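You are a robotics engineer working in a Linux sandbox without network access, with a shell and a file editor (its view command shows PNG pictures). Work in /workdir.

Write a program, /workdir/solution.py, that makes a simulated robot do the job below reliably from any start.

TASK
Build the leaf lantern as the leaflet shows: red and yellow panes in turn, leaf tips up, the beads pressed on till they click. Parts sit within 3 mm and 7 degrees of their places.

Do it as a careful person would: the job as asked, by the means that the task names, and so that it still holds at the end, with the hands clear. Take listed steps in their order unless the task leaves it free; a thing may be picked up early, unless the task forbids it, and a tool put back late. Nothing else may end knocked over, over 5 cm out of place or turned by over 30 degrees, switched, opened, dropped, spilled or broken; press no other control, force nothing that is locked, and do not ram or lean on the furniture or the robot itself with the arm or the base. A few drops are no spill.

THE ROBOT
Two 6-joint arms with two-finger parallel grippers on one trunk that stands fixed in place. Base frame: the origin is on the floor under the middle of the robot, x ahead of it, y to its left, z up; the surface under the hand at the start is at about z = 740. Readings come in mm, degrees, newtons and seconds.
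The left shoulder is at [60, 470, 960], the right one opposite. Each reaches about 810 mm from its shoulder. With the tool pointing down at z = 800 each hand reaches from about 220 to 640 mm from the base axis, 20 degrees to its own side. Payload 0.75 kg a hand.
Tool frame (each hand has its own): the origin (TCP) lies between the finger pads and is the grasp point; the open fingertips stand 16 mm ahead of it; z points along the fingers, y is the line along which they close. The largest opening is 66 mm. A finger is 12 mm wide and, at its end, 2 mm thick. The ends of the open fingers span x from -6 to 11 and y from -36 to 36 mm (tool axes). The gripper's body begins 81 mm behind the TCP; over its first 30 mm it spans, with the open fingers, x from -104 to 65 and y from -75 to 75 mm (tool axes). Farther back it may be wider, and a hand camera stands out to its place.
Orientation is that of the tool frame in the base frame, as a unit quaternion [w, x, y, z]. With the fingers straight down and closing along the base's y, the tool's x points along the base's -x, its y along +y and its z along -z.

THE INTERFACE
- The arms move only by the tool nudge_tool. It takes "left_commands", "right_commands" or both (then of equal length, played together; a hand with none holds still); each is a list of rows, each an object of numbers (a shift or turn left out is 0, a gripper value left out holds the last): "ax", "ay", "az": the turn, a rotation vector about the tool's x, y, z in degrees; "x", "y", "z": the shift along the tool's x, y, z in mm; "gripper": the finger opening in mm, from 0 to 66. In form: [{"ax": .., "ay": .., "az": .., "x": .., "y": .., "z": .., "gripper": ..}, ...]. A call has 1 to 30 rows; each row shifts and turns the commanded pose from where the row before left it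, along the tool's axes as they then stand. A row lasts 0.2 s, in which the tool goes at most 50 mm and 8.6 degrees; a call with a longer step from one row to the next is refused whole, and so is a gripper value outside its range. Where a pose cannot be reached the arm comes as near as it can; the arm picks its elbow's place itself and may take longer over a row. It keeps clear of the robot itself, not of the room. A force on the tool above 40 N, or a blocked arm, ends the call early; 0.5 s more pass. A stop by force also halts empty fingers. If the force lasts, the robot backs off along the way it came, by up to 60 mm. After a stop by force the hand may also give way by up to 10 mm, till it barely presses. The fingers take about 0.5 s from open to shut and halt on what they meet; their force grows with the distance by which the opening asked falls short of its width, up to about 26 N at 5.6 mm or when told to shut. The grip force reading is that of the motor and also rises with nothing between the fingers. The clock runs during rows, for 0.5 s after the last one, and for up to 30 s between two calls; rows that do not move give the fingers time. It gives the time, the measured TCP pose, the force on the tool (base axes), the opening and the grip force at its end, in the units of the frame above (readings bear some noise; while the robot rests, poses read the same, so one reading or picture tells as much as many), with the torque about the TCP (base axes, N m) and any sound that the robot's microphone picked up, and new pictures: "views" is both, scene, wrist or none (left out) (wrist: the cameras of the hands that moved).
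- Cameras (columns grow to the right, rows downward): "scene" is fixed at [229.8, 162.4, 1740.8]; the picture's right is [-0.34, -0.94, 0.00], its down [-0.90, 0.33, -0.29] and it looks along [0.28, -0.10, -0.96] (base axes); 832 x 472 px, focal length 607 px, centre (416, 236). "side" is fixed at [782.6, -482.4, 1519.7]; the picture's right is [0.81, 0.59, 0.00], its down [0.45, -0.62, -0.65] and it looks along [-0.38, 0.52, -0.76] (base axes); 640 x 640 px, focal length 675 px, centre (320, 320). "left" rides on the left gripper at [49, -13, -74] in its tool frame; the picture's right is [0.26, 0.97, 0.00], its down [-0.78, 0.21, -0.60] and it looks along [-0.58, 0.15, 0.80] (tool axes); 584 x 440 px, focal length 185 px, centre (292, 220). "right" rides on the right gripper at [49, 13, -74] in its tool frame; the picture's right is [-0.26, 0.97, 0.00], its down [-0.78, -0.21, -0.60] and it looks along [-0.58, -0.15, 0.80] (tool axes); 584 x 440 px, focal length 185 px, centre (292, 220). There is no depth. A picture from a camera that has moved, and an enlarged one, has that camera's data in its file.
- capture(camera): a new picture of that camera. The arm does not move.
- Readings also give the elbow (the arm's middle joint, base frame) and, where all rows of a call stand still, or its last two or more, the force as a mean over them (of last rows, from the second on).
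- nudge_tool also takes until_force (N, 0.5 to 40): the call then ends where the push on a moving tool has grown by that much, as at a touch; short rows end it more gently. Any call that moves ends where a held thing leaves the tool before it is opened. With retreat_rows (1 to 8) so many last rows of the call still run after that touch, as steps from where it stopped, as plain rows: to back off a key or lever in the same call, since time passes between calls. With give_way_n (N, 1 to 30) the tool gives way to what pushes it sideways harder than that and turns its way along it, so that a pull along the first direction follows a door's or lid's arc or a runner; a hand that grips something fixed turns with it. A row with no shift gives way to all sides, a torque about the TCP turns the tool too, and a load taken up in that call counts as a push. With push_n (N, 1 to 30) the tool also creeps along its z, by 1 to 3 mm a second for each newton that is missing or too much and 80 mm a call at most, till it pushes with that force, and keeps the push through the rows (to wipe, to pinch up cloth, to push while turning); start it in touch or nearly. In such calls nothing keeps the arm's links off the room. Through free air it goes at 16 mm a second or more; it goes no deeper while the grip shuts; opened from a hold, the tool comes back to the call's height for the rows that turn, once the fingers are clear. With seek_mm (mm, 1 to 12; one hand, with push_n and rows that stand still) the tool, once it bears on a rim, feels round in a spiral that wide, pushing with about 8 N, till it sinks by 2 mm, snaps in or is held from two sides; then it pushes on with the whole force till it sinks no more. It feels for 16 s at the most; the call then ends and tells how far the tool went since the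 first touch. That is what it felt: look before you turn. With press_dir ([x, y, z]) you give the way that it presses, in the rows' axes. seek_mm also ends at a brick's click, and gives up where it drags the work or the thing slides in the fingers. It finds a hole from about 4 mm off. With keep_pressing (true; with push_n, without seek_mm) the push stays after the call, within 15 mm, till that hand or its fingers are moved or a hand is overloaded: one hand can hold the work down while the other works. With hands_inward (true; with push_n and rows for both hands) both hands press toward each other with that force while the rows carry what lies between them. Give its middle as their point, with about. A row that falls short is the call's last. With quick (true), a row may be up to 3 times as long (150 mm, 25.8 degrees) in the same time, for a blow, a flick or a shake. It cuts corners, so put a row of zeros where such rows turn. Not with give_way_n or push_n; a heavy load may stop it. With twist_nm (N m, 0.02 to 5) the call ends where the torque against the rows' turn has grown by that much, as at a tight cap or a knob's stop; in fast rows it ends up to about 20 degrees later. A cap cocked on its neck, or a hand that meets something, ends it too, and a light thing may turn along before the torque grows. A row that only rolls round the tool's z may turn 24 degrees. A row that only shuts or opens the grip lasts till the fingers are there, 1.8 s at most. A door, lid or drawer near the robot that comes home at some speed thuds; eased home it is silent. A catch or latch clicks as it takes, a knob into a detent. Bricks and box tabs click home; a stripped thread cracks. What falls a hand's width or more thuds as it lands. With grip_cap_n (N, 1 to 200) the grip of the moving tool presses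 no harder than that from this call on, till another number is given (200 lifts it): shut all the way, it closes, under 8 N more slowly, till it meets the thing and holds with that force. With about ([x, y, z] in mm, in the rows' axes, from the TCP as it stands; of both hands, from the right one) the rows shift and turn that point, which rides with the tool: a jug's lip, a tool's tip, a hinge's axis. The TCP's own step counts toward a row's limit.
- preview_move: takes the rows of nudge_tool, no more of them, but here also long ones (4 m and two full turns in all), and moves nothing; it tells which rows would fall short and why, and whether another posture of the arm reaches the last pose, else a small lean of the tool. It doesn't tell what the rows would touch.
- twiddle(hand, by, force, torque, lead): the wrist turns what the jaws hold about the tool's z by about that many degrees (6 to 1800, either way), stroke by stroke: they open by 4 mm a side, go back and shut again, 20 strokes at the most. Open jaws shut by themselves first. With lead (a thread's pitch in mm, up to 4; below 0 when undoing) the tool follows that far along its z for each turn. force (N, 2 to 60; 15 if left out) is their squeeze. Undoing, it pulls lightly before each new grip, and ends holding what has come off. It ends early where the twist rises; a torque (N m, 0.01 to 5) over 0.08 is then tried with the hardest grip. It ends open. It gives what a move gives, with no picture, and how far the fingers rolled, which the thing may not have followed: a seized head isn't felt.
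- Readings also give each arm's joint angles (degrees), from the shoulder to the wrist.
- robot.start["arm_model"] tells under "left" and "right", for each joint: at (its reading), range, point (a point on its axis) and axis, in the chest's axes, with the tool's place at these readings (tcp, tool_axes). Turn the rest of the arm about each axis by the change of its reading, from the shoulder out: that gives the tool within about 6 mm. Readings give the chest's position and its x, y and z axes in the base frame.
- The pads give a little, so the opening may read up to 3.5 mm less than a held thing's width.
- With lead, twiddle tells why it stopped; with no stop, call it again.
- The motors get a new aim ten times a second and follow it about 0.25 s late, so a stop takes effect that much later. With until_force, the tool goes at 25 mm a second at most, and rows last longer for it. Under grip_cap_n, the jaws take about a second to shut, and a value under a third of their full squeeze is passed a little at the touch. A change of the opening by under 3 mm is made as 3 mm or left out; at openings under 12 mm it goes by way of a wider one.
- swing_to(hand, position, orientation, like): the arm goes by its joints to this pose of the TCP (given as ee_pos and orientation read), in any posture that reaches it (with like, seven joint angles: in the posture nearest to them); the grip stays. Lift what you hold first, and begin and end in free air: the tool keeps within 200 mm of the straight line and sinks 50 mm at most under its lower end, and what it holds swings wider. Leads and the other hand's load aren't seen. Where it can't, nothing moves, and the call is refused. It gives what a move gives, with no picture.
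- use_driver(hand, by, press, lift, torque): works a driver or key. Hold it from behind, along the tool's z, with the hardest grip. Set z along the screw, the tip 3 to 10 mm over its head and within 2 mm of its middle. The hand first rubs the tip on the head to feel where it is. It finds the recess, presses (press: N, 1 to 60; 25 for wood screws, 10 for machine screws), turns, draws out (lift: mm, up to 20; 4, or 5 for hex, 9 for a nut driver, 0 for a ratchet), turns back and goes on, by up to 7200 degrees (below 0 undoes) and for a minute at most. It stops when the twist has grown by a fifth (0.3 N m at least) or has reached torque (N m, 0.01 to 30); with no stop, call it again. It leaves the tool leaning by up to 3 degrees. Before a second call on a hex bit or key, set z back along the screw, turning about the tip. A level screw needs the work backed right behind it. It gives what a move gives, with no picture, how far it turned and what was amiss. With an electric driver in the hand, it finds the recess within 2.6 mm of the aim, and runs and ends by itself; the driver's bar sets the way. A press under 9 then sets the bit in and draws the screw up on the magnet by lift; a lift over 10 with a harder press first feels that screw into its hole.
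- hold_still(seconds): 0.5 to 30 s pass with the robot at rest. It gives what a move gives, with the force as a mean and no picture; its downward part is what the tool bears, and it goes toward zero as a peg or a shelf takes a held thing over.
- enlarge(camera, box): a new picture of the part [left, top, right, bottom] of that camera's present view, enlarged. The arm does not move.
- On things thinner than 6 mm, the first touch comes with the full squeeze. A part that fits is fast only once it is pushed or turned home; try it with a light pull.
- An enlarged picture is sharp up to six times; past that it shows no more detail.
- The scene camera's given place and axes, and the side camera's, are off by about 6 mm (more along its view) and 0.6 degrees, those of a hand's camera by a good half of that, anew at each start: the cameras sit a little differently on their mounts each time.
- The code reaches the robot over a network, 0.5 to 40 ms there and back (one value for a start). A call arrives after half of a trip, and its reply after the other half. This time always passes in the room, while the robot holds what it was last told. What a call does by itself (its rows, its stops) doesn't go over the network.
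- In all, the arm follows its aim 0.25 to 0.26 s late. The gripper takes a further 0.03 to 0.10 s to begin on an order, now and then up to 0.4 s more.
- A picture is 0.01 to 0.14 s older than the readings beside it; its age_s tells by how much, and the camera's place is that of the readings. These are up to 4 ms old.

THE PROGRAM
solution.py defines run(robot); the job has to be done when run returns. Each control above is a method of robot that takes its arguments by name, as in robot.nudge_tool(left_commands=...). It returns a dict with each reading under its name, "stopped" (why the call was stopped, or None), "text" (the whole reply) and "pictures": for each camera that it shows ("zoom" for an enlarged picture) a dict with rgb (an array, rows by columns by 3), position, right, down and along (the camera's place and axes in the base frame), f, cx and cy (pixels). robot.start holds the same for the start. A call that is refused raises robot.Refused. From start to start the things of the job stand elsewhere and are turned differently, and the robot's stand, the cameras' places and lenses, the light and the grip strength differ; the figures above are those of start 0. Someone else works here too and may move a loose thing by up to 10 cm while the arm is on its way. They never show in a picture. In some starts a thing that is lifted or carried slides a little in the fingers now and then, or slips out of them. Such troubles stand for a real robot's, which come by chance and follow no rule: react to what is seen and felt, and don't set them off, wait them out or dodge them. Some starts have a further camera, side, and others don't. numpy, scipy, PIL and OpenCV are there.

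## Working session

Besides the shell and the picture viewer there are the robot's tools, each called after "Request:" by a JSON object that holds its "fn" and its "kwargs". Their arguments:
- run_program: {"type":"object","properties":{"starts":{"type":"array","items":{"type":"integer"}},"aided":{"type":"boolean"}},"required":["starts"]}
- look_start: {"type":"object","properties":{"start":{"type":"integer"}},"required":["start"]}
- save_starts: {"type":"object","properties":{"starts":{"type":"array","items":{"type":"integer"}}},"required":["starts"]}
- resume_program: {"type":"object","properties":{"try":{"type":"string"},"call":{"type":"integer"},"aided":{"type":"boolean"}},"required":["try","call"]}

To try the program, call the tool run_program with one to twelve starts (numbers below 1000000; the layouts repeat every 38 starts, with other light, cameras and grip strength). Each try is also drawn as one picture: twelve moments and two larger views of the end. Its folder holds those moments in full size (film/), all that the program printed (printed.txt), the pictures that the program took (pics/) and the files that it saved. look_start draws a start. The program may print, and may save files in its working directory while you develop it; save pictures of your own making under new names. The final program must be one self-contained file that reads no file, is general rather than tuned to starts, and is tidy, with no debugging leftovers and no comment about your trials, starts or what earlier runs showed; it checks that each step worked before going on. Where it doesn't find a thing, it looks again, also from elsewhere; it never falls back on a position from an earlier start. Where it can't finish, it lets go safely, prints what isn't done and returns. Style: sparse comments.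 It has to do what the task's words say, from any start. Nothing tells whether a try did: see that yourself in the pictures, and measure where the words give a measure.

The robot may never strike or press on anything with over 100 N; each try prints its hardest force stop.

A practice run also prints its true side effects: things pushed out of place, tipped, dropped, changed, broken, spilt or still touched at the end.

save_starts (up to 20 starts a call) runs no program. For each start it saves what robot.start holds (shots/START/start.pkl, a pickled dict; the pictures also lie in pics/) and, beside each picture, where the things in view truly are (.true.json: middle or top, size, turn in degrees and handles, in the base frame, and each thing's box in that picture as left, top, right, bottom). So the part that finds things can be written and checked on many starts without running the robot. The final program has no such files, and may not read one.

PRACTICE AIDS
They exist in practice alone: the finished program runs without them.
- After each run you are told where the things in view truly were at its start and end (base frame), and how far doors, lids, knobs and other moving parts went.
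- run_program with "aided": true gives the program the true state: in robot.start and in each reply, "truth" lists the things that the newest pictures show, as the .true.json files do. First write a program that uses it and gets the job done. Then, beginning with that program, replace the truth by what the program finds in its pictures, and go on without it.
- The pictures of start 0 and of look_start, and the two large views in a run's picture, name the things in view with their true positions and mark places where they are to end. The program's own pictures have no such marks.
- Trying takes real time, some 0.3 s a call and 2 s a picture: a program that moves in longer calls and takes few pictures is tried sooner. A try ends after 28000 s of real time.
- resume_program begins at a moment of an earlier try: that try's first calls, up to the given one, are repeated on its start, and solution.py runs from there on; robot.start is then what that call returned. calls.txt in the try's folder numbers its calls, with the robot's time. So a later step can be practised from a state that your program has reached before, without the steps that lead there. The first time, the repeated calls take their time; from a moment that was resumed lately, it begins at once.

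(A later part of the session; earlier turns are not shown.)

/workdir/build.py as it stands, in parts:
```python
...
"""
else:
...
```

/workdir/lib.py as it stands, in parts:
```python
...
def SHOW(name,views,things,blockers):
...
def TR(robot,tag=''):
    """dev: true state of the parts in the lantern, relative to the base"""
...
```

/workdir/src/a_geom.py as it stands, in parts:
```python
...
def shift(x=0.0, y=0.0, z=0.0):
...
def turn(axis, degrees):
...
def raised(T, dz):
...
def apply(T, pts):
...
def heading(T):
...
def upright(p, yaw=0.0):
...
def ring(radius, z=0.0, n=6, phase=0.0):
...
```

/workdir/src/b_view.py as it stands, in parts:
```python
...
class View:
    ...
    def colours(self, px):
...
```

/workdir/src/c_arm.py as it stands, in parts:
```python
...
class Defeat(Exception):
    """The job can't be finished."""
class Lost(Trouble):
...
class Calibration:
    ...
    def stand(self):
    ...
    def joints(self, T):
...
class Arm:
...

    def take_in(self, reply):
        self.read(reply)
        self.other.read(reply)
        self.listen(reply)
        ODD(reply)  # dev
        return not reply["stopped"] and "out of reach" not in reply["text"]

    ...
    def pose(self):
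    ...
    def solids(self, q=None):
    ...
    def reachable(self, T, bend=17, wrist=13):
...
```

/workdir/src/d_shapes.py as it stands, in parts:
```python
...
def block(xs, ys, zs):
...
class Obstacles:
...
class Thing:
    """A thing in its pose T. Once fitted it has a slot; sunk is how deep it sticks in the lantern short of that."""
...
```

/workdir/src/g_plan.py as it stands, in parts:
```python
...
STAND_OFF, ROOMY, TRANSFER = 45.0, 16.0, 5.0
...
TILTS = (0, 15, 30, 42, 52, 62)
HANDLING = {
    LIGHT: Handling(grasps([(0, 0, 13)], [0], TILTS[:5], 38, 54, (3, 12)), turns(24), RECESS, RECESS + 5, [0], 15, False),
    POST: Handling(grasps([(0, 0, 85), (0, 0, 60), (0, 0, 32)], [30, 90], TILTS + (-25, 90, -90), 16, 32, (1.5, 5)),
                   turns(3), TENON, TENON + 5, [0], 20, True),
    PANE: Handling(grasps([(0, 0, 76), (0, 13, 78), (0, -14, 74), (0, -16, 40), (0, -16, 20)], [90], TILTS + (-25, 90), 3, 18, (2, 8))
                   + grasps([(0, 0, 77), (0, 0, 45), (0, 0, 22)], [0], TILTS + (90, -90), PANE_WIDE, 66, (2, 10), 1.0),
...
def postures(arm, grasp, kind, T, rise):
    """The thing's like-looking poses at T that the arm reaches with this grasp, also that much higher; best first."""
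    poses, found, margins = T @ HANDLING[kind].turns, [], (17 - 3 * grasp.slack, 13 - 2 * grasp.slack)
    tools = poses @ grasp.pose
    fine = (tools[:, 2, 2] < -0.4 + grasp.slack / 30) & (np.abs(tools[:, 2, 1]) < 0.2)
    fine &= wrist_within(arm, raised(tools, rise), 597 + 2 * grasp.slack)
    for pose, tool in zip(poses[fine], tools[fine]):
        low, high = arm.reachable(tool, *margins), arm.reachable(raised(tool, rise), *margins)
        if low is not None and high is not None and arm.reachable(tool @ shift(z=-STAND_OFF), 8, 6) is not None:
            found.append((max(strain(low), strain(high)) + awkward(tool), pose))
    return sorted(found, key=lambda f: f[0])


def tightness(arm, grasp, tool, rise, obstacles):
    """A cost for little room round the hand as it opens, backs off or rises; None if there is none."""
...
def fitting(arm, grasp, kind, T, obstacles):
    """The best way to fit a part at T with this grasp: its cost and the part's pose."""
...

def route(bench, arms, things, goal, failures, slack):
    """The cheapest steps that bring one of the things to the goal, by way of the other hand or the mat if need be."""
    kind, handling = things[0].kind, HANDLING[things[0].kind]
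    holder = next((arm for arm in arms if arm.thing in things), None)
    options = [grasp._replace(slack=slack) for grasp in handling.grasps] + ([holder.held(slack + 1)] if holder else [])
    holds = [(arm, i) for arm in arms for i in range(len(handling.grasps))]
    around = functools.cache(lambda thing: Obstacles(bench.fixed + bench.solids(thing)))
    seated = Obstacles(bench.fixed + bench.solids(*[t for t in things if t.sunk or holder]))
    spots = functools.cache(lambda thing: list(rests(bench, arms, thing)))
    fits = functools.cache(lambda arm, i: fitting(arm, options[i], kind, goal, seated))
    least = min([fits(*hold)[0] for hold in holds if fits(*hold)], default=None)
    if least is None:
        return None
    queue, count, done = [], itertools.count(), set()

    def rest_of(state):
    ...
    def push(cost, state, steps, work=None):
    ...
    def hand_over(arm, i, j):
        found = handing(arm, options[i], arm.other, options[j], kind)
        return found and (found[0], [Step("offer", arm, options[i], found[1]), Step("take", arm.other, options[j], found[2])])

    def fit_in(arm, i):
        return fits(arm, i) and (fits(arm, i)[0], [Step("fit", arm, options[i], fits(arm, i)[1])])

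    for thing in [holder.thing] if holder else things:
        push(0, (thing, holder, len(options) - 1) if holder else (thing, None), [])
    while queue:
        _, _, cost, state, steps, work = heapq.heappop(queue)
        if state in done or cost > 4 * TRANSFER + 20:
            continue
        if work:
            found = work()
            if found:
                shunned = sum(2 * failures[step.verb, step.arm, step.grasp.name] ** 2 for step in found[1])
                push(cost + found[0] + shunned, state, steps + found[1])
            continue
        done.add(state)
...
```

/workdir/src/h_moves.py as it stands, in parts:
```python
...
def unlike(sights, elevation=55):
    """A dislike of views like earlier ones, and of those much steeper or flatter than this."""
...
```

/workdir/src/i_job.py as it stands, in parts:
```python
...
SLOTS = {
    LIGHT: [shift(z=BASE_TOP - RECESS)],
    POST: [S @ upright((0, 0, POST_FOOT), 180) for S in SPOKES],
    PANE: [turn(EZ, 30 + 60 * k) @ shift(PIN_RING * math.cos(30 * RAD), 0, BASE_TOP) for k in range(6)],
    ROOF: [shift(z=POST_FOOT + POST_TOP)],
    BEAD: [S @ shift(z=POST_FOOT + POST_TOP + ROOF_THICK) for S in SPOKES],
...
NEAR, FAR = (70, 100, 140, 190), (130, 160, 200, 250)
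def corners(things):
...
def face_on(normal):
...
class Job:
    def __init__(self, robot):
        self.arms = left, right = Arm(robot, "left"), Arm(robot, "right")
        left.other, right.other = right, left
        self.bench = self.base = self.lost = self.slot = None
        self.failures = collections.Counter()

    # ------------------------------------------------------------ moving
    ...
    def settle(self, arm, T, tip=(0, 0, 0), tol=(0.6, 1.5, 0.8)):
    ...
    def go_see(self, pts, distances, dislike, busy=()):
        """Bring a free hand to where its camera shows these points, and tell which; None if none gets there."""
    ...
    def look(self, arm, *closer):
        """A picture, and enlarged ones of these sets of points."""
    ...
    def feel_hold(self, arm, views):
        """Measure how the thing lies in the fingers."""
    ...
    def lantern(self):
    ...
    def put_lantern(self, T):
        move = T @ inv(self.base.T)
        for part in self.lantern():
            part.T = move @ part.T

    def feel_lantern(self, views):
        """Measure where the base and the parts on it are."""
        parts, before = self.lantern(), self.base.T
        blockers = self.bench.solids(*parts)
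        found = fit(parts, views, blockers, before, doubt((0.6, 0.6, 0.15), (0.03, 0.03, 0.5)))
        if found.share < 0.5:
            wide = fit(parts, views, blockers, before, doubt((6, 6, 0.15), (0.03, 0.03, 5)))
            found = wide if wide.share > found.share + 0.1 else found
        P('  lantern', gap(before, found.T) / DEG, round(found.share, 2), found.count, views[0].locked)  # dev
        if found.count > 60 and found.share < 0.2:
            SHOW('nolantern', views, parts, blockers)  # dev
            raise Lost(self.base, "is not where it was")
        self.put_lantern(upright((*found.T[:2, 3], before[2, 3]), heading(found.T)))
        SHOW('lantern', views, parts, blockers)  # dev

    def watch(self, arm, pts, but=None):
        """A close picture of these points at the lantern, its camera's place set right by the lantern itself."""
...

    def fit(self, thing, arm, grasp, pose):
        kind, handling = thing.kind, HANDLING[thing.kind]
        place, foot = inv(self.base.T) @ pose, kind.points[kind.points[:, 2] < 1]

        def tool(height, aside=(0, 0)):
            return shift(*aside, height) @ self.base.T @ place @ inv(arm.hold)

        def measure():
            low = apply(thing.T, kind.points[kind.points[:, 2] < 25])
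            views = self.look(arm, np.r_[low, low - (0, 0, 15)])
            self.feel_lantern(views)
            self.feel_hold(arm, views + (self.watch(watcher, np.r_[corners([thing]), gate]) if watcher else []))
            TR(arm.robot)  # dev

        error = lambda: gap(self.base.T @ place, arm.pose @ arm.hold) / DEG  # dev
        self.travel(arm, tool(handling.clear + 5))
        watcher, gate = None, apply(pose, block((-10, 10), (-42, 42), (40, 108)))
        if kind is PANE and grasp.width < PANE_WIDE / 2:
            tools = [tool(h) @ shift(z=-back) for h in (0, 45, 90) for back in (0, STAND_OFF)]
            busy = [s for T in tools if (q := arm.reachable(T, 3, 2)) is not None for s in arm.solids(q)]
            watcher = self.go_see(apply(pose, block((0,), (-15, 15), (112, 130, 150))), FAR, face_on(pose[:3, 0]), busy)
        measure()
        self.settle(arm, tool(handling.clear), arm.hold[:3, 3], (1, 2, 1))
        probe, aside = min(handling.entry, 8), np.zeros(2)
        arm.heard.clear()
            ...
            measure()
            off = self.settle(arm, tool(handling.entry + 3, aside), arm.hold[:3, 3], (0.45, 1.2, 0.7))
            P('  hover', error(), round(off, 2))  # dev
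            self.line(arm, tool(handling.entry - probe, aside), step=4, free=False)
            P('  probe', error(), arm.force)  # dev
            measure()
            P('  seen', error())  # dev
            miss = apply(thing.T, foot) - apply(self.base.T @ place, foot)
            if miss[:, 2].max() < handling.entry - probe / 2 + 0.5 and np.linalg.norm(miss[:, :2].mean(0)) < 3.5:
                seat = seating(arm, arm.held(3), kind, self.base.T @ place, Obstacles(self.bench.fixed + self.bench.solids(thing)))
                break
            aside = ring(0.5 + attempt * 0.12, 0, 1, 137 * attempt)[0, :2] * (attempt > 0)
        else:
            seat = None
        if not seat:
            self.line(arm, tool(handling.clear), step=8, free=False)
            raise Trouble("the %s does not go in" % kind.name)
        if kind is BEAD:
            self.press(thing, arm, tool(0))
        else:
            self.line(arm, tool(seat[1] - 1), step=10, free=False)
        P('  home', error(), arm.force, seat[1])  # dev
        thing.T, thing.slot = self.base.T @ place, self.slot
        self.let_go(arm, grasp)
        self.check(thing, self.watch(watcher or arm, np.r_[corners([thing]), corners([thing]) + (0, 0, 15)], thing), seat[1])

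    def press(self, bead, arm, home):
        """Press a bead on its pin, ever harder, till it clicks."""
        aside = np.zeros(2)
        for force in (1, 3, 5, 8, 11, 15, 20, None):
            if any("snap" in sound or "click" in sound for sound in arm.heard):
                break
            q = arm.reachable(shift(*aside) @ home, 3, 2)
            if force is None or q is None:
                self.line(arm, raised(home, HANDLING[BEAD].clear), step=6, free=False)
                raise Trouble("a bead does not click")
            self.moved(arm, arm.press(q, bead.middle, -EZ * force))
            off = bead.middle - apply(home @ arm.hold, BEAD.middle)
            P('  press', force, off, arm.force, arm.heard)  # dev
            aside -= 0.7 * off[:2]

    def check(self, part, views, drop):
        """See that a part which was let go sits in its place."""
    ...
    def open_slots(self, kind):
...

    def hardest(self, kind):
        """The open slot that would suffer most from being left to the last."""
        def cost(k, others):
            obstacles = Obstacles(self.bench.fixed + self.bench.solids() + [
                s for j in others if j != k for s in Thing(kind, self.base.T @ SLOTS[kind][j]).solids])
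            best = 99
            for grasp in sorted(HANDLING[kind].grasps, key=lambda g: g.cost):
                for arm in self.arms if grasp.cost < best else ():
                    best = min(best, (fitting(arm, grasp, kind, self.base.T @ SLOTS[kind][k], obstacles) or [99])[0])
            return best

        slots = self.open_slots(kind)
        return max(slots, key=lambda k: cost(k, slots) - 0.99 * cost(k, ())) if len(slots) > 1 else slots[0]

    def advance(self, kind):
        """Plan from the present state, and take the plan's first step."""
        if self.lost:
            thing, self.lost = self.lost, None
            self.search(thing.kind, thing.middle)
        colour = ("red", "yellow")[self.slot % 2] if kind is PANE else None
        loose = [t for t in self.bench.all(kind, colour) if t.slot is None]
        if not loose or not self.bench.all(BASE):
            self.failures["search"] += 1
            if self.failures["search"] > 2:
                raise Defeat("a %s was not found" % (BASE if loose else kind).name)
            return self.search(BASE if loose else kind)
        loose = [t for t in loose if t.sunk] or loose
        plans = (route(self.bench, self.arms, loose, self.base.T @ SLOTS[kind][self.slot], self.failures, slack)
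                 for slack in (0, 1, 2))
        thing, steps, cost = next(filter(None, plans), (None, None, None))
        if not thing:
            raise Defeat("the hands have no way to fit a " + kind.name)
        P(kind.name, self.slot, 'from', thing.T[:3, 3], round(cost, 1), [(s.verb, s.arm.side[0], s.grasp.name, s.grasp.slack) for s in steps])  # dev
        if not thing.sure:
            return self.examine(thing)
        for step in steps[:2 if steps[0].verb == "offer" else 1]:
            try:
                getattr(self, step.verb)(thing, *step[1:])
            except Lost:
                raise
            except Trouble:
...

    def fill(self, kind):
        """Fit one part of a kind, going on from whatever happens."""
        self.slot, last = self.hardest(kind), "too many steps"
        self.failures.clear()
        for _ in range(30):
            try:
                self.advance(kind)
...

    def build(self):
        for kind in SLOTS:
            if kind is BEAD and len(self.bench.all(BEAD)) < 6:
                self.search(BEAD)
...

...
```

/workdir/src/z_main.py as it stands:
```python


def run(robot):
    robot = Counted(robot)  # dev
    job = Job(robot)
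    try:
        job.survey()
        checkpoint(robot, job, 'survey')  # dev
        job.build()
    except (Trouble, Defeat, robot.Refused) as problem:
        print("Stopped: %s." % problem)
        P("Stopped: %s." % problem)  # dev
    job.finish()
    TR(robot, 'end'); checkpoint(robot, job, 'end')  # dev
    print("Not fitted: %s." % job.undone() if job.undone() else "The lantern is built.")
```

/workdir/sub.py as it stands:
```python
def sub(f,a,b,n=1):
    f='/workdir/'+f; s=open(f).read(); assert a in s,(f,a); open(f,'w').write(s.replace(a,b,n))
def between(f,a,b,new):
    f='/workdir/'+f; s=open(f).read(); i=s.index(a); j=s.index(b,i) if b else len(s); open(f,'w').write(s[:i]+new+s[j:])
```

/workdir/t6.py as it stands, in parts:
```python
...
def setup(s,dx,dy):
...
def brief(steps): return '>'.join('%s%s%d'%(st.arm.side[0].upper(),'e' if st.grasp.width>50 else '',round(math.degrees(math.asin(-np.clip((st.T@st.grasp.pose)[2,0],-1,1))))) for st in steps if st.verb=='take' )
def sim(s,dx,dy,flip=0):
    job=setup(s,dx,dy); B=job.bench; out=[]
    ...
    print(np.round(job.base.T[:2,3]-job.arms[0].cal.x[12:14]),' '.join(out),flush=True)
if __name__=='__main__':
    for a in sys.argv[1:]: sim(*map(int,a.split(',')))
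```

```bash
cd /workdir; python3 - <<'E'
from sub import *
sub('src/i_job.py','''        for part in self.lantern():
            part.T = move @ part.T
''','''        for part in self.lantern():
            part.T = T if part is self.base else move @ part.T
''')
sub('src/i_job.py','''        if found.count > 60 and found.share < 0.2:
            SHOW('nolantern', views, parts, blockers)  # dev
            raise Lost(self.base, "is not where it was")
        self.put_lantern(upright((*found.T[:2, 3], before[2, 3]), heading(found.T)))
''','''        if found.count > 40:
            if found.share < 0.2:
                SHOW('nolantern', views, parts, blockers)  # dev
                raise Lost(self.base, "is not where it was")
            self.put_lantern(upright((*found.T[:2, 3], before[2, 3]), heading(found.T)))
''')
sub('src/i_job.py','''            self.feel_lantern(views)
            self.feel_hold(arm, views + (self.watch(watcher, np.r_[corners([thing]), gate]) if watcher else []))
''','''            if kind is not ROOF:
                self.feel_lantern(views)
            elif watcher:
                self.feel_lantern(self.look(watcher, corners(self.lantern())))
            if kind is PANE and watcher:
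                views += self.watch(watcher, np.r_[corners([thing]), apply(pose, block((-10, 10), (-42, 42), (40, 108)))])
            self.feel_hold(arm, views)
''')
between('src/i_job.py','        watcher, gate = None','        measure()\n        self.settle(arm, tool(handling.clear)','''        watcher = self.post_watcher(arm, pose)
''')
sub('src/i_job.py','''    def fit(self, thing, arm, grasp, pose):''','''    def post_watcher(self, arm, pose):
        """Bring the free hand to watch a fitting that the holding hand's camera can't judge."""
        tools = [raised(pose, h) @ inv(arm.hold) @ shift(z=-back) for h in (0, 45, 90) for back in (0, STAND_OFF)]
        busy = [s for T in tools if (q := arm.reachable(T, 3, 2)) is not None for s in arm.solids(q)]
        if arm.thing.kind is ROOF:
            return self.go_see(apply(pose, ring(75, -25)), (190, 230, 280), unlike([], 25), busy)
        if arm.thing.kind is PANE and arm.grasp.width < PANE_WIDE / 2:
            return self.go_see(apply(pose, block((0,), (-15, 15), (112, 130, 150))), FAR, face_on(pose[:3, 0]), busy)

    def fit(self, thing, arm, grasp, pose):''')
sub('src/i_job.py','''            if miss[:, 2].max() < handling.entry - probe / 2 + 0.5 and np.linalg.norm(miss[:, :2].mean(0)) < 3.5:
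''','''            entered = miss[:, 2].max() < handling.entry - probe / 2 + 0.5 and np.linalg.norm(miss[:, :2].mean(0)) < 3.5
            if entered or kind is BEAD and arm.clicked():
''')
sub('src/i_job.py','''if any("snap" in sound or "click" in sound for sound in arm.heard):''','if arm.clicked():')
sub('src/c_arm.py','''    def take_in(self''','''    def clicked(self):
        return any("snap" in sound or "click" in sound for sound in self.heard)

    def take_in(self''')
sub('src/i_job.py','''        self.check(thing, self.watch(watcher or arm, np.r_[corners([thing]), corners([thing]) + (0, 0, 15)], thing), seat[1])
''','''        if kind is BEAD: self.look(arm); TR(arm.robot)  # dev
        if kind is not BEAD:
            self.check(thing, self.watch(watcher or arm, np.r_[corners([thing]), corners([thing]) + (0, 0, 15)], thing), seat[1])
''')
# assignment
sub('src/g_plan.py','''def route(bench, arms, things, goal, failures, slack):
    """The cheapest steps that bring one of the things to the goal, by way of the other hand or the mat if need be."""
    kind, handling = things[0].kind, HANDLING[things[0].kind]
''','''def route(bench, arms, things, goal, failures, slack):
    """The cheapest steps that bring one of the things to the goal, by way of the other hand or the mat if need be.

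    things gives for each the cost of choosing it; steps that have failed cost more.
    """
    kind = next(iter(things)).kind
    handling = HANDLING[kind]
''')
sub('src/g_plan.py','push(0, (thing, holder, len(options) - 1) if holder else (thing, None), [])','push(0 if holder else things[thing], (thing, holder, len(options) - 1) if holder else (thing, None), [])')
sub('src/g_plan.py','cost > 4 * TRANSFER + 20:','cost > 4 * TRANSFER + 20 + things[state[0]]:')
sub('src/i_job.py','''        colour = ("red", "yellow")[self.slot % 2] if kind is PANE else None
        loose = [t for t in self.bench.all(kind, colour) if t.slot is None]
''','''        loose = [t for t in self.bench.all(kind, self.colours[self.slot] if kind is PANE else None) if t.slot is None]
''')
sub('src/i_job.py','''        loose = [t for t in loose if t.sunk] or loose
        plans = (route(self.bench, self.arms, loose, self.base.T @ SLOTS[kind][self.slot], self.failures, slack)
                 for slack in (0, 1, 2))
        thing, steps, cost = next(filter(None, plans), (None, None, None))
''','''        thing, steps, cost = self.plan([t for t in loose if t.sunk] or loose, kind, self.slot)
''')
sub('src/i_job.py','''    def advance(self, kind):''','''    def match(self, panes, slots):
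        """The least cost of bringing these panes to these slots."""
        return min((sum(self.costs.get(pair, 10) for pair in zip(order, slots)) for order in itertools.permutations(panes)))

    def lay_out(self):
        """Reckon what each pane would cost in each slot, and choose which slots are to be the red ones."""
        panes, bench = self.bench.all(PANE), copy.copy(self.bench)
        for pane, k in itertools.product(panes, range(6)):
            bench.things = [t for t in self.bench.things if t is pane or t not in panes]
            found = route(bench, self.arms, {pane: 0}, self.base.T @ SLOTS[PANE][k], collections.Counter(), 0)
            self.costs[pane, k] = found[2] if found else 50
        reds, yellows = self.bench.all(PANE, "red"), self.bench.all(PANE, "yellow")
        first = min((0, 1), key=lambda k: self.match(reds, range(k, 6, 2)) + self.match(yellows, range(1 - k, 6, 2)))
        self.colours = ["red" if k % 2 == first else "yellow" for k in range(6)]

    def plan(self, loose, kind, slot):
        others = [k for k in self.open_slots(PANE) if k != slot and k % 2 == slot % 2]
        things = {thing: self.match([t for t in loose if t is not thing], others) if kind is PANE else 0 for thing in loose}
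        for slack in (0, 1, 2):
            if found := route(self.bench, self.arms, things, self.base.T @ SLOTS[kind][slot], self.failures, slack):
                return found
        raise Defeat("the hands have no way to fit a " + kind.name)

    def advance(self, kind):''')
sub('src/i_job.py','''        if not thing:
            raise Defeat("the hands have no way to fit a " + kind.name)
''','')
sub('src/i_job.py','''            if kind is BEAD and len''','''            if kind is PANE:
                self.lay_out()
            if kind is BEAD and len''')
sub('src/i_job.py','''        self.failures = collections.Counter()
''','''        self.failures, self.costs, self.colours = collections.Counter(), {}, None
''')
between('t6.py','def sim(','if __name__','''def sim(s,dx,dy,flip=0,kinds=None):
    job=setup(s,dx,dy); job.costs={}; B=job.bench; out=[]
    if flip:
        for i,b in enumerate(B.all(BEAD)): b.T=shift(*b.middle)@(OVER if i%2 else turn(EZ,i*50)@ON_SIDE)@shift(z=-BEAD_HIGH/2)
    for kind in SLOTS:
        t0=time.time()
        if kind is PANE:
            job.lay_out(); print(np.array([[job.costs[p,k] for k in range(6)] for p in B.all(PANE)]).round(0),[(p.colour,p.T[:2,3].round()) for p in B.all(PANE)],job.colours,time.time()-t0)
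        if kind is BEAD and not flip: break
        while job.open_slots(kind) and [t for t in B.all(kind) if t.slot is None]:
            k=job.hardest(kind); G=job.base.T@SLOTS[kind][k]
            loose=[t for t in B.all(kind,job.colours[k] if kind is PANE else None) if t.slot is None]
            try: th,steps,c=job.plan(loose,kind,k)
            except Defeat: out.append('%s%d:NONE'%(kind.name[:4],k)); loose[0].T=G; loose[0].slot=k; continue
            th.T=G; th.slot=k
            out.append('%s%d:'%(kind.name[:4],k)+brief(steps)+'=%.0f'%c+'!'*steps[0].grasp.slack)
        out.append('(%.0fs)'%(time.time()-t0))
    print(np.round(job.base.T[:2,3]-job.arms[0].cal.x[12:14]),' '.join(out),flush=True)
''')
E
(python3 t6.py 4,0,0 4,50,0 8,0,0 > a.txt 2>&1 &  python3 t6.py 15,0,0 16,0,0 4,50,50 > b.txt 2>&1; wait); cat a.txt b.txt
```

```text
[[ 4.  4.  4.  4.  4.  4.]
 [11.  6.  5.  5.  4. 11.]
 [11.  6.  5.  5.  4. 11.]
 [11.  6.  5.  5.  4. 11.]
 [11.  6.  5.  5.  5. 11.]
 [11.  6.  5.  5.  4. 11.]] [('red', array([450., -45.])), ('red', array([ 450., -130.])), ('red', array([ 450., -215.])), ('yellow', array([ 555., -215.])), ('yellow', array([555., -45.])), ('yellow', array([ 555., -130.]))] ['red', 'yellow', 'red', 'yellow', 'red', 'yellow'] 17.944421768188477
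[483.  90.] tea 0:L0=0 (0s) post5:L15=1 post0:L15=1 post4:L15=1 post1:L0=0 post2:L0=0 post3:L0=0 (3s) pane4:R42=13 pane5:R62>L67=22 pane3:Re28=11 pane0:Le50=12 pane1:R52=6 pane2:R42=5 (26s) roof0:L0=1 (0s)
[[11.  8.  6.  6.  5. 12.]
 [11.  8.  6.  6.  6. 12.]
 [11.  8.  6.  7.  6. 12.]
 [12.  8.  6.  6.  6. 12.]
 [50. 50. 50. 50. 50. 50.]
 [21. 15.  6.  6.  7. 14.]] [('red', array([450., -45.])), ('red', array([ 450., -130.])), ('red', array([ 450., -215.])), ('yellow', array([ 555., -215.])), ('yellow', array([555., -45.])), ('yellow', array([ 555., -130.]))] ['red', 'yellow', 'red', 'yellow', 'red', 'yellow'] 17.89818501472473
[533.  90.] tea 0:L15=1 (0s) post5:L30=2 post0:L15=1 post4:L30=2 post3:L15=1 post1:L0=0 post2:L15=1 (5s) pane5:R52>L69=68 pane4:R42=22 pane3:Re40=56 pane2:R52=17 pane0:R62>L67=11 pane1:Re40>Le54>Re67>Le70>R43=31!! (32s) roof0:L15=1 (0s)
[[ 8.  4.  3.  4.  3.  8.]
 [ 8.  4.  3.  4.  3.  8.]
 [ 9.  4.  3.  4.  3.  9.]
 [ 9.  4.  3.  4.  3.  9.]
 [ 8.  4.  3.  4.  3.  9.]
 [19.  6.  5.  5.  6. 20.]] [('red', array([ 500., -230.])), ('red', array([ 500., -145.])), ('red', array([ 500., -315.])), ('yellow', array([ 605., -315.])), ('yellow', array([ 605., -230.])), ('yellow', array([ 605., -145.]))] ['red', 'yellow', 'red', 'yellow', 'red', 'yellow'] 13.384385108947754
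[540. -11.] tea 0:L30=2 (0s) post5:L52=4 post0:L42=2 post1:L15=1 post4:L42=3 post2:L15=1 post3:L42=3 (4s) pane5:R0>L65>Re43=27 pane3:Re27=9 pane1:R42=4 pane0:Re50=14 pane2:R30=7 pane4:R30=3 (31s) roof0:L30=2 (0s)
[[ 4.  3.  4.  4.  3.  3.]
 [ 1.  2.  2.  1.  2.  2.]
 [11.  8.  8.  7.  8.  8.]
 [14. 11. 11.  7. 11. 11.]
 [11. 11. 11.  7. 11. 11.]
 [ 6.  6.  6.  6.  6.  6.]] [('red', array([450., -30.])), ('red', array([450.,  55.])), ('red', array([ 450., -115.])), ('yellow', array([555., -30.])), ('yellow', array([ 555., -115.])), ('yellow', array([555.,  55.]))] ['red', 'yellow', 'red', 'yellow', 'red', 'yellow'] 27.9586660861969
[487. 193.] tea 0:L0=0 (0s) post5:L0=0 post2:L0=0 post0:L0=0 post1:L0=0 post4:L0=0 post3:L0=0 (3s) pane4:L30=13 pane5:Le28=24 pane1:R62>L67=18 pane2:R62>L67=12 pane3:Re49=7 pane0:L0=1 (36s) roof0:L0=0 (0s)
[[ 9.  6.  5.  5.  4. 12.]
 [ 9.  6.  5.  5.  4. 12.]
 [10.  6.  5.  5.  4. 12.]
 [10.  6.  5.  5.  4. 12.]
 [ 9.  6.  5.  5.  5. 12.]
 [21. 16. 15.  5. 15. 34.]] [('red', array([500., -95.])), ('red', array([ 500., -180.])), ('red', array([ 500., -265.])), ('yellow', array([ 605., -265.])), ('yellow', array([ 605., -180.])), ('yellow', array([605., -95.]))] ['red', 'yellow', 'red', 'yellow', 'red', 'yellow'] 21.256333589553833
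[527.  40.] tea 0:L15=3!! (1s) post5:L42=3 post0:L30=2 post4:L30=2 post3:L15=1 post1:L15=1 post2:L15=1 (5s) pane5:R42>L69=23 pane4:R42=18 pane1:R52=11 pane2:R42=14 pane3:Re28=5 pane0:Re60=9 (35s) roof0:L30=2 (0s)
[[11.  7.  6.  7.  6.  6.]
 [11. 11. 11.  7.  7. 11.]
 [11. 11. 11.  8.  7. 11.]
 [21. 15. 15.  8.  8. 14.]
 [50. 50. 50. 50. 50. 50.]
 [33. 14. 14.  7. 14. 14.]] [('red', array([450., -45.])), ('red', array([ 450., -130.])), ('red', array([ 450., -215.])), ('yellow', array([ 555., -215.])), ('yellow', array([555., -45.])), ('yellow', array([ 555., -130.]))] ['red', 'yellow', 'red', 'yellow', 'red', 'yellow'] 26.469027280807495
[533. 140.] tea 0:L0=0 (0s) post5:L30=2 post0:L15=1 post4:L15=1 post1:L0=0 post2:L0=0 post3:L0=0 (3s) pane4:R62=24 pane5:R42>L54>R64>L69=79 pane3:Re40>Le54>Re64=70 pane0:R62>L67=17 pane2:Le40=6 pane1:NONE (37s) roof0:L15=1 (0s)
```

```bash
cd /workdir; cat > t15.py <<'E'
from t6 import *
job=setup(4,int(sys.argv[1]),int(sys.argv[2])); B=job.bench
pane=max(B.all(PANE,'yellow'),key=lambda p:p.T[1,3])
B.things=[t for t in B.things if t is pane or t.kind is not PANE]
O=Obstacles(B.fixed+B.solids(pane))
for arm in job.arms:
  print(arm.side,apply(arm.cal.stand(),arm.chain.shoulder),arm.chain.wrist_in_tool,np.degrees(arm.chain.limits).tolist(),arm.cal.x[:6]/RAD)
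  for g in HANDLING[PANE].grasps:
    for pose in pane.T@HANDLING[PANE].turns:
        tool=pose@g.pose; d=np.linalg.norm(apply(raised(tool,20),arm.chain.wrist_in_tool)-apply(arm.cal.stand(),arm.chain.shoulder))
        if d<612 and tool[2,2]<-0.1:
            q=arm.cal.joints(tool); print(arm.side,g.name,round(d),None if q is None else np.degrees(q).round(),tightness(arm,g,tool,20,O))
E
python3 t15.py 50 0
```

```text
left [ -4.53 480.66 211.98] [  -0.03    0.   -199.72] [[-175.0, 175.0], [-104.0, 70.0], [2.0, 178.0], [-175.0, 175.0], [-105.00000000000001, 126.0], [-175.0, 175.0]] [ 0.16  0.15 -0.08  0.74 -0.98  0.61]
right [  -0.28 -462.68  213.13] [  -0.11    0.07 -199.71] [[-175.0, 175.0], [-104.0, 70.0], [2.0, 178.0], [-175.0, 175.0], [-105.00000000000001, 126.0], [-175.0, 175.0]] [-0.39  0.39  0.05  2.8   0.54  3.74]
right ((0, 0, 76), 90, 62) 609 None 0.0
right ((0, -14, 74), 90, 62) 604 [ 22.  79.  18.  60.  68. -88.] 0.0
right ((0, -16, 40), 90, 52) 611 None 0.0
right ((0, -16, 40), 90, 62) 604 None 0.0
right ((0, -16, 20), 90, 52) 611 None None
right ((0, -16, 20), 90, 62) 606 None None
right ((0, 0, 77), 0, 42) 598 [ 45.  66.  31. -35.  56.  53.] 0.0
right ((0, 0, 77), 0, 52) 578 [ 47.  61.  46. -53.  45.  71.] 0.0
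right ((0, 0, 77), 0, 62) 564 [ 49.  60.  54. -74.  42.  91.] 0.0
right ((0, 0, 45), 0, 42) 596 [ 45.  69.  33. -37.  53.  55.] 0.0
right ((0, 0, 45), 0, 52) 577 [ 47.  64.  46. -56.  43.  74.] 0.0
right ((0, 0, 45), 0, 62) 564 [ 49.  64.  53. -77.  41.  95.] 0.0
right ((0, 0, 22), 0, 42) 595 [ 46.  71.  33. -38.  51.  57.] 0.0
right ((0, 0, 22), 0, 52) 578 [ 47.  67.  46. -57.  42.  77.] 8.881784197001252e-16
right ((0, 0, 22), 0, 62) 566 [ 49.  67.  52. -79.  41.  97.] None
```

```bash
cd /workdir; python3 - <<'E'
from sub import *
sub('src/g_plan.py','597 + 2 * grasp.slack','602 + 2 * grasp.slack')
sub('src/i_job.py','''            found = route(bench, self.arms, {pane: 0}, self.base.T @ SLOTS[PANE][k], collections.Counter(), 0)
            self.costs[pane, k] = found[2] if found else 50
''','''            found = best_route(bench, self.arms, {pane: 0}, self.base.T @ SLOTS[PANE][k], collections.Counter())
            self.costs[pane, k] = found[2] if found else 80
''')
sub('src/i_job.py','''        for slack in (0, 1, 2):
            if found := route(self.bench, self.arms, things, self.base.T @ SLOTS[kind][slot], self.failures, slack):
                return found
        raise Defeat("the hands have no way to fit a " + kind.name)
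''','''        found = best_route(self.bench, self.arms, things, self.base.T @ SLOTS[kind][slot], self.failures)
        if not found:
            raise Defeat("the hands have no way to fit a " + kind.name)
        return found
''')
open('src/g_plan.py','a').write('''

def best_route(*problem):
    """A route with the usual room, or with less where that saves much."""
    best = None
    for slack in (0, 1, 2):
        if best is None or len(best[1]) > 4:
            found = route(*problem, slack)
            if found and (best is None or found[2] + 4 * slack < best[2]):
                best = found[0], found[1], found[2] + 4 * slack
    return best
''')
E
(python3 t6.py 4,50,0 4,50,100 4,-50,100 > a.txt 2>&1 &  python3 t6.py 16,0,0 4,50,50 4,-50,0 > b.txt 2>&1; wait); cat a.txt b.txt | sed 's/array//g'
```

```text
[[11.  8.  6.  6.  5. 12.]
 [11.  8.  6.  6.  6. 12.]
 [11.  8.  6.  7.  6. 12.]
 [12.  8.  6.  6.  6. 12.]
 [80. 39. 37. 14. 37. 80.]
 [21. 15.  6.  6.  7. 14.]] [('red', ([450., -45.])), ('red', ([ 450., -130.])), ('red', ([ 450., -215.])), ('yellow', ([ 555., -215.])), ('yellow', ([555., -45.])), ('yellow', ([ 555., -130.]))] ['red', 'yellow', 'red', 'yellow', 'red', 'yellow'] 40.07089591026306
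[533.  90.] tea 0:L15=1 (0s) post5:L30=2 post4:L30=2 post0:L15=1 post3:L15=1 post1:L0=0 post2:L15=1 (5s) pane5:R52>L69=41 pane4:R42=22 pane3:Re40=45 pane2:R52=17 pane0:R62>L67=11 pane1:Re40>Le54>Re67>Le70>R43=39!! (54s) roof0:L15=1 (0s)
[[ 2.  3.  3.  2.  4.  4.]
 [11.  6.  6. 11.  6.  6.]
 [11. 11. 11. 11. 11. 11.]
 [14. 14. 14. 14. 14. 14.]
 [80. 80. 80. 80. 80. 80.]
 [80. 80. 80. 17. 80. 80.]] [('red', ([450., -45.])), ('red', ([ 450., -130.])), ('red', ([ 450., -215.])), ('yellow', ([ 555., -215.])), ('yellow', ([555., -45.])), ('yellow', ([ 555., -130.]))] ['red', 'yellow', 'red', 'yellow', 'red', 'yellow'] 90.02776741981506
[533. 190.] tea 0:L0=0 (0s) post5:L15=1 post0:L15=1 post4:L15=1 post2:L0=0 post3:L0=0 post1:L0=0 (4s) pane4:R62>L42=19 pane5:R52>L54>R64>L42=126!! pane3:NONE pane0:L15=8 pane2:L42=6 pane1:NONE (117s) roof0:L0=0 (0s)
[[ 0.  1.  1.  0.  1.  1.]
 [ 2.  2.  2.  2.  2.  2.]
 [11.  5.  5.  6.  5.  5.]
 [11. 11.  7.  6.  7. 11.]
 [ 3.  4.  4.  4.  4.  4.]
 [11.  6.  6.  6.  6.  6.]] [('red', ([450., -45.])), ('red', ([ 450., -130.])), ('red', ([ 450., -215.])), ('yellow', ([ 555., -215.])), ('yellow', ([555., -45.])), ('yellow', ([ 555., -130.]))] ['red', 'yellow', 'red', 'yellow', 'red', 'yellow'] 30.907490253448486
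[433. 190.] tea 0:L0=1 (0s) post1:L0=0 post0:L0=0 post5:L0=0 post2:L0=0 post4:L0=0 post3:L0=0 (3s) pane4:L0=7 pane1:L15=16 pane5:L52=12 pane2:L42=8 pane3:Re39=6 pane0:L15=2 (36s) roof0:L0=0 (0s)
[[ 9.  6.  5.  5.  4. 12.]
 [ 9.  6.  5.  5.  4. 12.]
 [10.  6.  5.  5.  4. 12.]
 [10.  6.  5.  5.  4. 12.]
 [ 9.  6.  5.  5.  5. 12.]
 [21. 16. 15.  5. 15. 34.]] [('red', ([500., -95.])), ('red', ([ 500., -180.])), ('red', ([ 500., -265.])), ('yellow', ([ 605., -265.])), ('yellow', ([ 605., -180.])), ('yellow', ([605., -95.]))] ['red', 'yellow', 'red', 'yellow', 'red', 'yellow'] 45.15298533439636
[527.  40.] tea 0:L15=11!! (1s) post5:L42=3 post0:L30=2 post4:L30=2 post3:L15=1 post1:L15=1 post2:L15=1 (5s) pane5:R42>L69=23 pane4:R42=18 pane1:R52=11 pane3:Re28=5 pane0:Re60=14 pane2:R42=5 (60s) roof0:L30=2 (0s)
[[ 4.  4.  4.  4.  6.  6.]
 [11. 11. 11.  7.  7. 11.]
 [11. 11. 11.  8.  7. 11.]
 [17. 15. 15.  8.  8. 14.]
 [80. 80. 80. 80. 80. 80.]
 [33. 14. 14.  7. 14. 14.]] [('red', ([450., -45.])), ('red', ([ 450., -130.])), ('red', ([ 450., -215.])), ('yellow', ([ 555., -215.])), ('yellow', ([555., -45.])), ('yellow', ([ 555., -130.]))] ['red', 'yellow', 'red', 'yellow', 'red', 'yellow'] 36.846606731414795
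[533. 140.] tea 0:L0=0 (0s) post5:L15=2 post0:L15=1 post4:L15=1 post1:L0=0 post2:L0=0 post3:L0=0 (3s) pane4:R62=22 pane5:R52>L69=103! pane3:Re40=95!! pane0:R62>L67=15 pane2:Le40=6 pane1:NONE (49s) roof0:L15=1 (0s)
[[ 3.  3.  3.  3.  3.  3.]
 [ 7.  6.  3.  5.  3.  6.]
 [ 8.  6.  3.  5.  3.  6.]
 [ 8.  6.  3.  5.  3.  6.]
 [11.  6.  3.  5.  3.  6.]
 [ 8.  6.  3.  5.  3.  6.]] [('red', ([450., -45.])), ('red', ([ 450., -130.])), ('red', ([ 450., -215.])), ('yellow', ([ 555., -215.])), ('yellow', ([555., -45.])), ('yellow', ([ 555., -130.]))] ['red', 'yellow', 'red', 'yellow', 'red', 'yellow'] 24.034547805786133
[433.  90.] tea 0:L0=0 (0s) post5:L15=1 post4:L0=0 post0:L0=0 post1:L0=0 post2:L0=0 post3:L0=0 (4s) pane4:R30=10 pane5:R52=17 pane3:Re28=10 pane1:R42=6 pane2:R30=7 pane0:L15=3 (31s) roof0:L0=0 (0s)
```

```bash
cd /workdir; python3 - <<'E'
from sub import *
sub('src/g_plan.py','-0.4 + grasp.slack / 30','-0.4 + grasp.slack / 10')
sub('src/g_plan.py','[90], TILTS + (-25, 90), 3, 18','[90], TILTS + (-25, 72, 90), 3, 18')
between('src/i_job.py','    def hardest(self','    def match(','''    def next_slot(self, kind):
        """The open slot that would suffer most from being left to the last, unless its best pane is still hemmed in."""
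        def cost(k, others):
            obstacles = Obstacles(self.bench.fixed + self.bench.solids() + [
                s for j in others if j != k for s in Thing(kind, self.base.T @ SLOTS[kind][j]).solids])
            best = 99
            for grasp in sorted(HANDLING[kind].grasps, key=lambda g: g.cost):
                for arm in self.arms if grasp.cost < best else ():
                    best = min(best, (fitting(arm, grasp, kind, self.base.T @ SLOTS[kind][k], obstacles) or [99])[0])
            return best

        @functools.cache
        def regret(k):
            loose = self.loose(kind, k)
            found = loose and self.plan(loose, kind, k)
            return found[2] - self.match(loose, [j for j in slots if j % 2 == k % 2]) if found else 99

        slots = self.open_slots(kind)
        if len(slots) == 1:
            return slots[0]
        order = sorted(slots, key=lambda k: 0.99 * cost(k, ()) - cost(k, slots))
        return next((k for k in order if kind is not PANE or regret(k) < 4), None) if 0 else order[0] if kind is not PANE else next((k for k in order if regret(k) < 4), min(order, key=regret) if 0 else None)

    def loose(self, kind, slot):
        things = [t for t in self.bench.all(kind, self.colours[slot] if kind is PANE else None) if t.slot is None]
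        return [t for t in things if t.sunk] or things

''')
between('src/i_job.py','        return next((k for k in order if kind is not PANE or','    def loose(','''        for k in order:
            if kind is not PANE or regret(k) < 4:
                return k
        return min(order, key=regret)

''')
between('src/i_job.py','        found = best_route(self.bench, self.arms, things','    def advance(','''        return best_route(self.bench, self.arms, things, self.base.T @ SLOTS[kind][slot], self.failures)

''')
sub('src/i_job.py','''        loose = [t for t in self.bench.all(kind, self.colours[self.slot] if kind is PANE else None) if t.slot is None]
''','''        loose = self.loose(kind, self.slot)
''')
sub('src/i_job.py','''        thing, steps, cost = self.plan([t for t in loose if t.sunk] or loose, kind, self.slot)
''','''        found = self.plan(loose, kind, self.slot)
        if not found:
            raise Defeat("the hands have no way to fit a " + kind.name)
        thing, steps, cost = found
''')
sub('src/i_job.py','''        self.slot, last = self.hardest(kind), "too many steps"
        self.failures.clear()
''','''        self.failures.clear()
        self.slot, last = self.next_slot(kind), "too many steps"
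''')
sub('t6.py','job.hardest(kind)','job.next_slot(kind)')
sub('t6.py','except Defeat','except TypeError')
E
(python3 t6.py 4,50,0 15,0,0 4,0,0 > a.txt 2>&1 &  python3 t6.py 16,0,0 4,50,50 8,0,0 > b.txt 2>&1; wait); cat a.txt b.txt | sed 's/array//g'
```

```text
[[11.  8.  6.  6.  5. 12.]
 [11.  8.  6.  6.  6. 12.]
 [11.  8.  6.  7.  6. 12.]
 [12.  8.  6.  6.  6. 12.]
 [80. 39. 37. 14. 37. 80.]
 [20. 15.  6.  6.  7. 14.]] [('red', ([450., -45.])), ('red', ([ 450., -130.])), ('red', ([ 450., -215.])), ('yellow', ([ 555., -215.])), ('yellow', ([555., -45.])), ('yellow', ([ 555., -130.]))] ['red', 'yellow', 'red', 'yellow', 'red', 'yellow'] 46.24397158622742
[533.  90.] tea 0:L15=1 (0s) post5:L30=2 post4:L30=2 post0:L15=1 post3:L15=1 post1:L0=0 post2:L15=1 (5s) pane4:R42=22 pane2:R52=17 pane0:R62>L67=11 pane5:Re50>Le69=36 pane1:R62=22 pane3:Re40=14!! (61s) roof0:L15=1 (0s)
[[ 4.  3.  4.  4.  3.  3.]
 [ 1.  1.  1.  1.  2.  2.]
 [11.  8.  8.  7.  8.  8.]
 [14. 11. 11.  7. 11. 11.]
 [11. 11. 11.  7. 11. 11.]
 [ 6.  6.  6.  6.  6.  6.]] [('red', ([450., -30.])), ('red', ([450.,  55.])), ('red', ([ 450., -115.])), ('yellow', ([555., -30.])), ('yellow', ([ 555., -115.])), ('yellow', ([555.,  55.]))] ['red', 'yellow', 'red', 'yellow', 'red', 'yellow'] 26.8213529586792
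[487. 193.] tea 0:L0=0 (0s) post5:L0=0 post2:L0=0 post0:L0=0 post1:L0=0 post4:L0=0 post3:L0=0 (3s) pane4:L30=12 pane5:Le28=24 pane1:R62>L67=18 pane2:R62>L67=12 pane3:Re49=7 pane0:L0=1 (41s) roof0:L0=0 (0s)
[[ 4.  4.  4.  4.  4.  4.]
 [11.  6.  5.  5.  4. 11.]
 [11.  6.  5.  5.  4. 11.]
 [11.  6.  5.  5.  4. 11.]
 [11.  6.  5.  5.  5. 11.]
 [11.  6.  5.  5.  4. 11.]] [('red', ([450., -45.])), ('red', ([ 450., -130.])), ('red', ([ 450., -215.])), ('yellow', ([ 555., -215.])), ('yellow', ([555., -45.])), ('yellow', ([ 555., -130.]))] ['red', 'yellow', 'red', 'yellow', 'red', 'yellow'] 18.413117170333862
[483.  90.] tea 0:L0=0 (0s) post5:L15=1 post0:L15=1 post4:L15=1 post1:L0=0 post2:L0=0 post3:L0=0 (3s) pane4:R42=13 pane5:R62>L67=22 pane3:Re28=11 pane0:Le50=12 pane1:R52=6 pane2:R42=5 (29s) roof0:L0=1 (0s)
[[ 9.  6.  5.  5.  4. 12.]
 [ 9.  6.  5.  5.  4. 12.]
 [10.  6.  5.  5.  4. 12.]
 [10.  6.  5.  5.  4. 12.]
 [ 9.  6.  5.  5.  5. 12.]
 [21. 16. 15.  5. 15. 34.]] [('red', ([500., -95.])), ('red', ([ 500., -180.])), ('red', ([ 500., -265.])), ('yellow', ([ 605., -265.])), ('yellow', ([ 605., -180.])), ('yellow', ([605., -95.]))] ['red', 'yellow', 'red', 'yellow', 'red', 'yellow'] 51.12593603134155
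[527.  40.] tea 0:L15=11!! (1s) post5:L42=3 post0:L30=2 post4:L30=2 post3:L15=1 post1:L15=1 post2:L15=1 (5s) pane5:R42>L69=23 pane4:R42=18 pane1:R52=11 pane3:Re28=5 pane0:Re60=14 pane2:R42=5 (66s) roof0:L30=2 (0s)
[[ 4.  4.  4.  4.  6.  6.]
 [11. 11. 11.  7.  7. 11.]
 [11. 11. 11.  8.  7. 11.]
 [17. 15. 15.  8.  8. 14.]
 [80. 80. 80. 80. 80. 80.]
 [33. 14. 14.  7. 14. 14.]] [('red', ([450., -45.])), ('red', ([ 450., -130.])), ('red', ([ 450., -215.])), ('yellow', ([ 555., -215.])), ('yellow', ([555., -45.])), ('yellow', ([ 555., -130.]))] ['red', 'yellow', 'red', 'yellow', 'red', 'yellow'] 35.26278591156006
[533. 140.] tea 0:L0=0 (0s) post5:L15=2 post0:L15=1 post4:L15=1 post1:L0=0 post2:L0=0 post3:L0=0 (3s) pane4:R62=22 pane5:R52>L69=103! pane0:L30=15 pane2:R62>L67=11 pane3:Re50=87 pane1:NONE (57s) roof0:L15=1 (0s)
[[ 7.  4.  3.  4.  3.  8.]
 [ 7.  4.  3.  4.  3.  8.]
 [ 8.  4.  3.  4.  3.  9.]
 [ 7.  4.  3.  4.  3.  9.]
 [ 7.  4.  3.  4.  3.  8.]
 [ 6.  6.  5.  5.  6. 16.]] [('red', ([ 500., -230.])), ('red', ([ 500., -145.])), ('red', ([ 500., -315.])), ('yellow', ([ 605., -315.])), ('yellow', ([ 605., -230.])), ('yellow', ([ 605., -145.]))] ['yellow', 'red', 'yellow', 'red', 'yellow', 'red'] 11.692995548248291
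[540. -11.] tea 0:L30=2 (0s) post5:L52=4 post0:L42=2 post1:L15=1 post4:L42=3 post2:L15=1 post3:L42=3 (4s) pane5:Re50=16 pane3:Re13=9 pane1:R42=4 pane0:Re39=13 pane2:R30=7 pane4:R30=3 (24s) roof0:L30=2 (0s)
```

```bash
cd /workdir; python3 build.py dev
```

```text
22 lines
```

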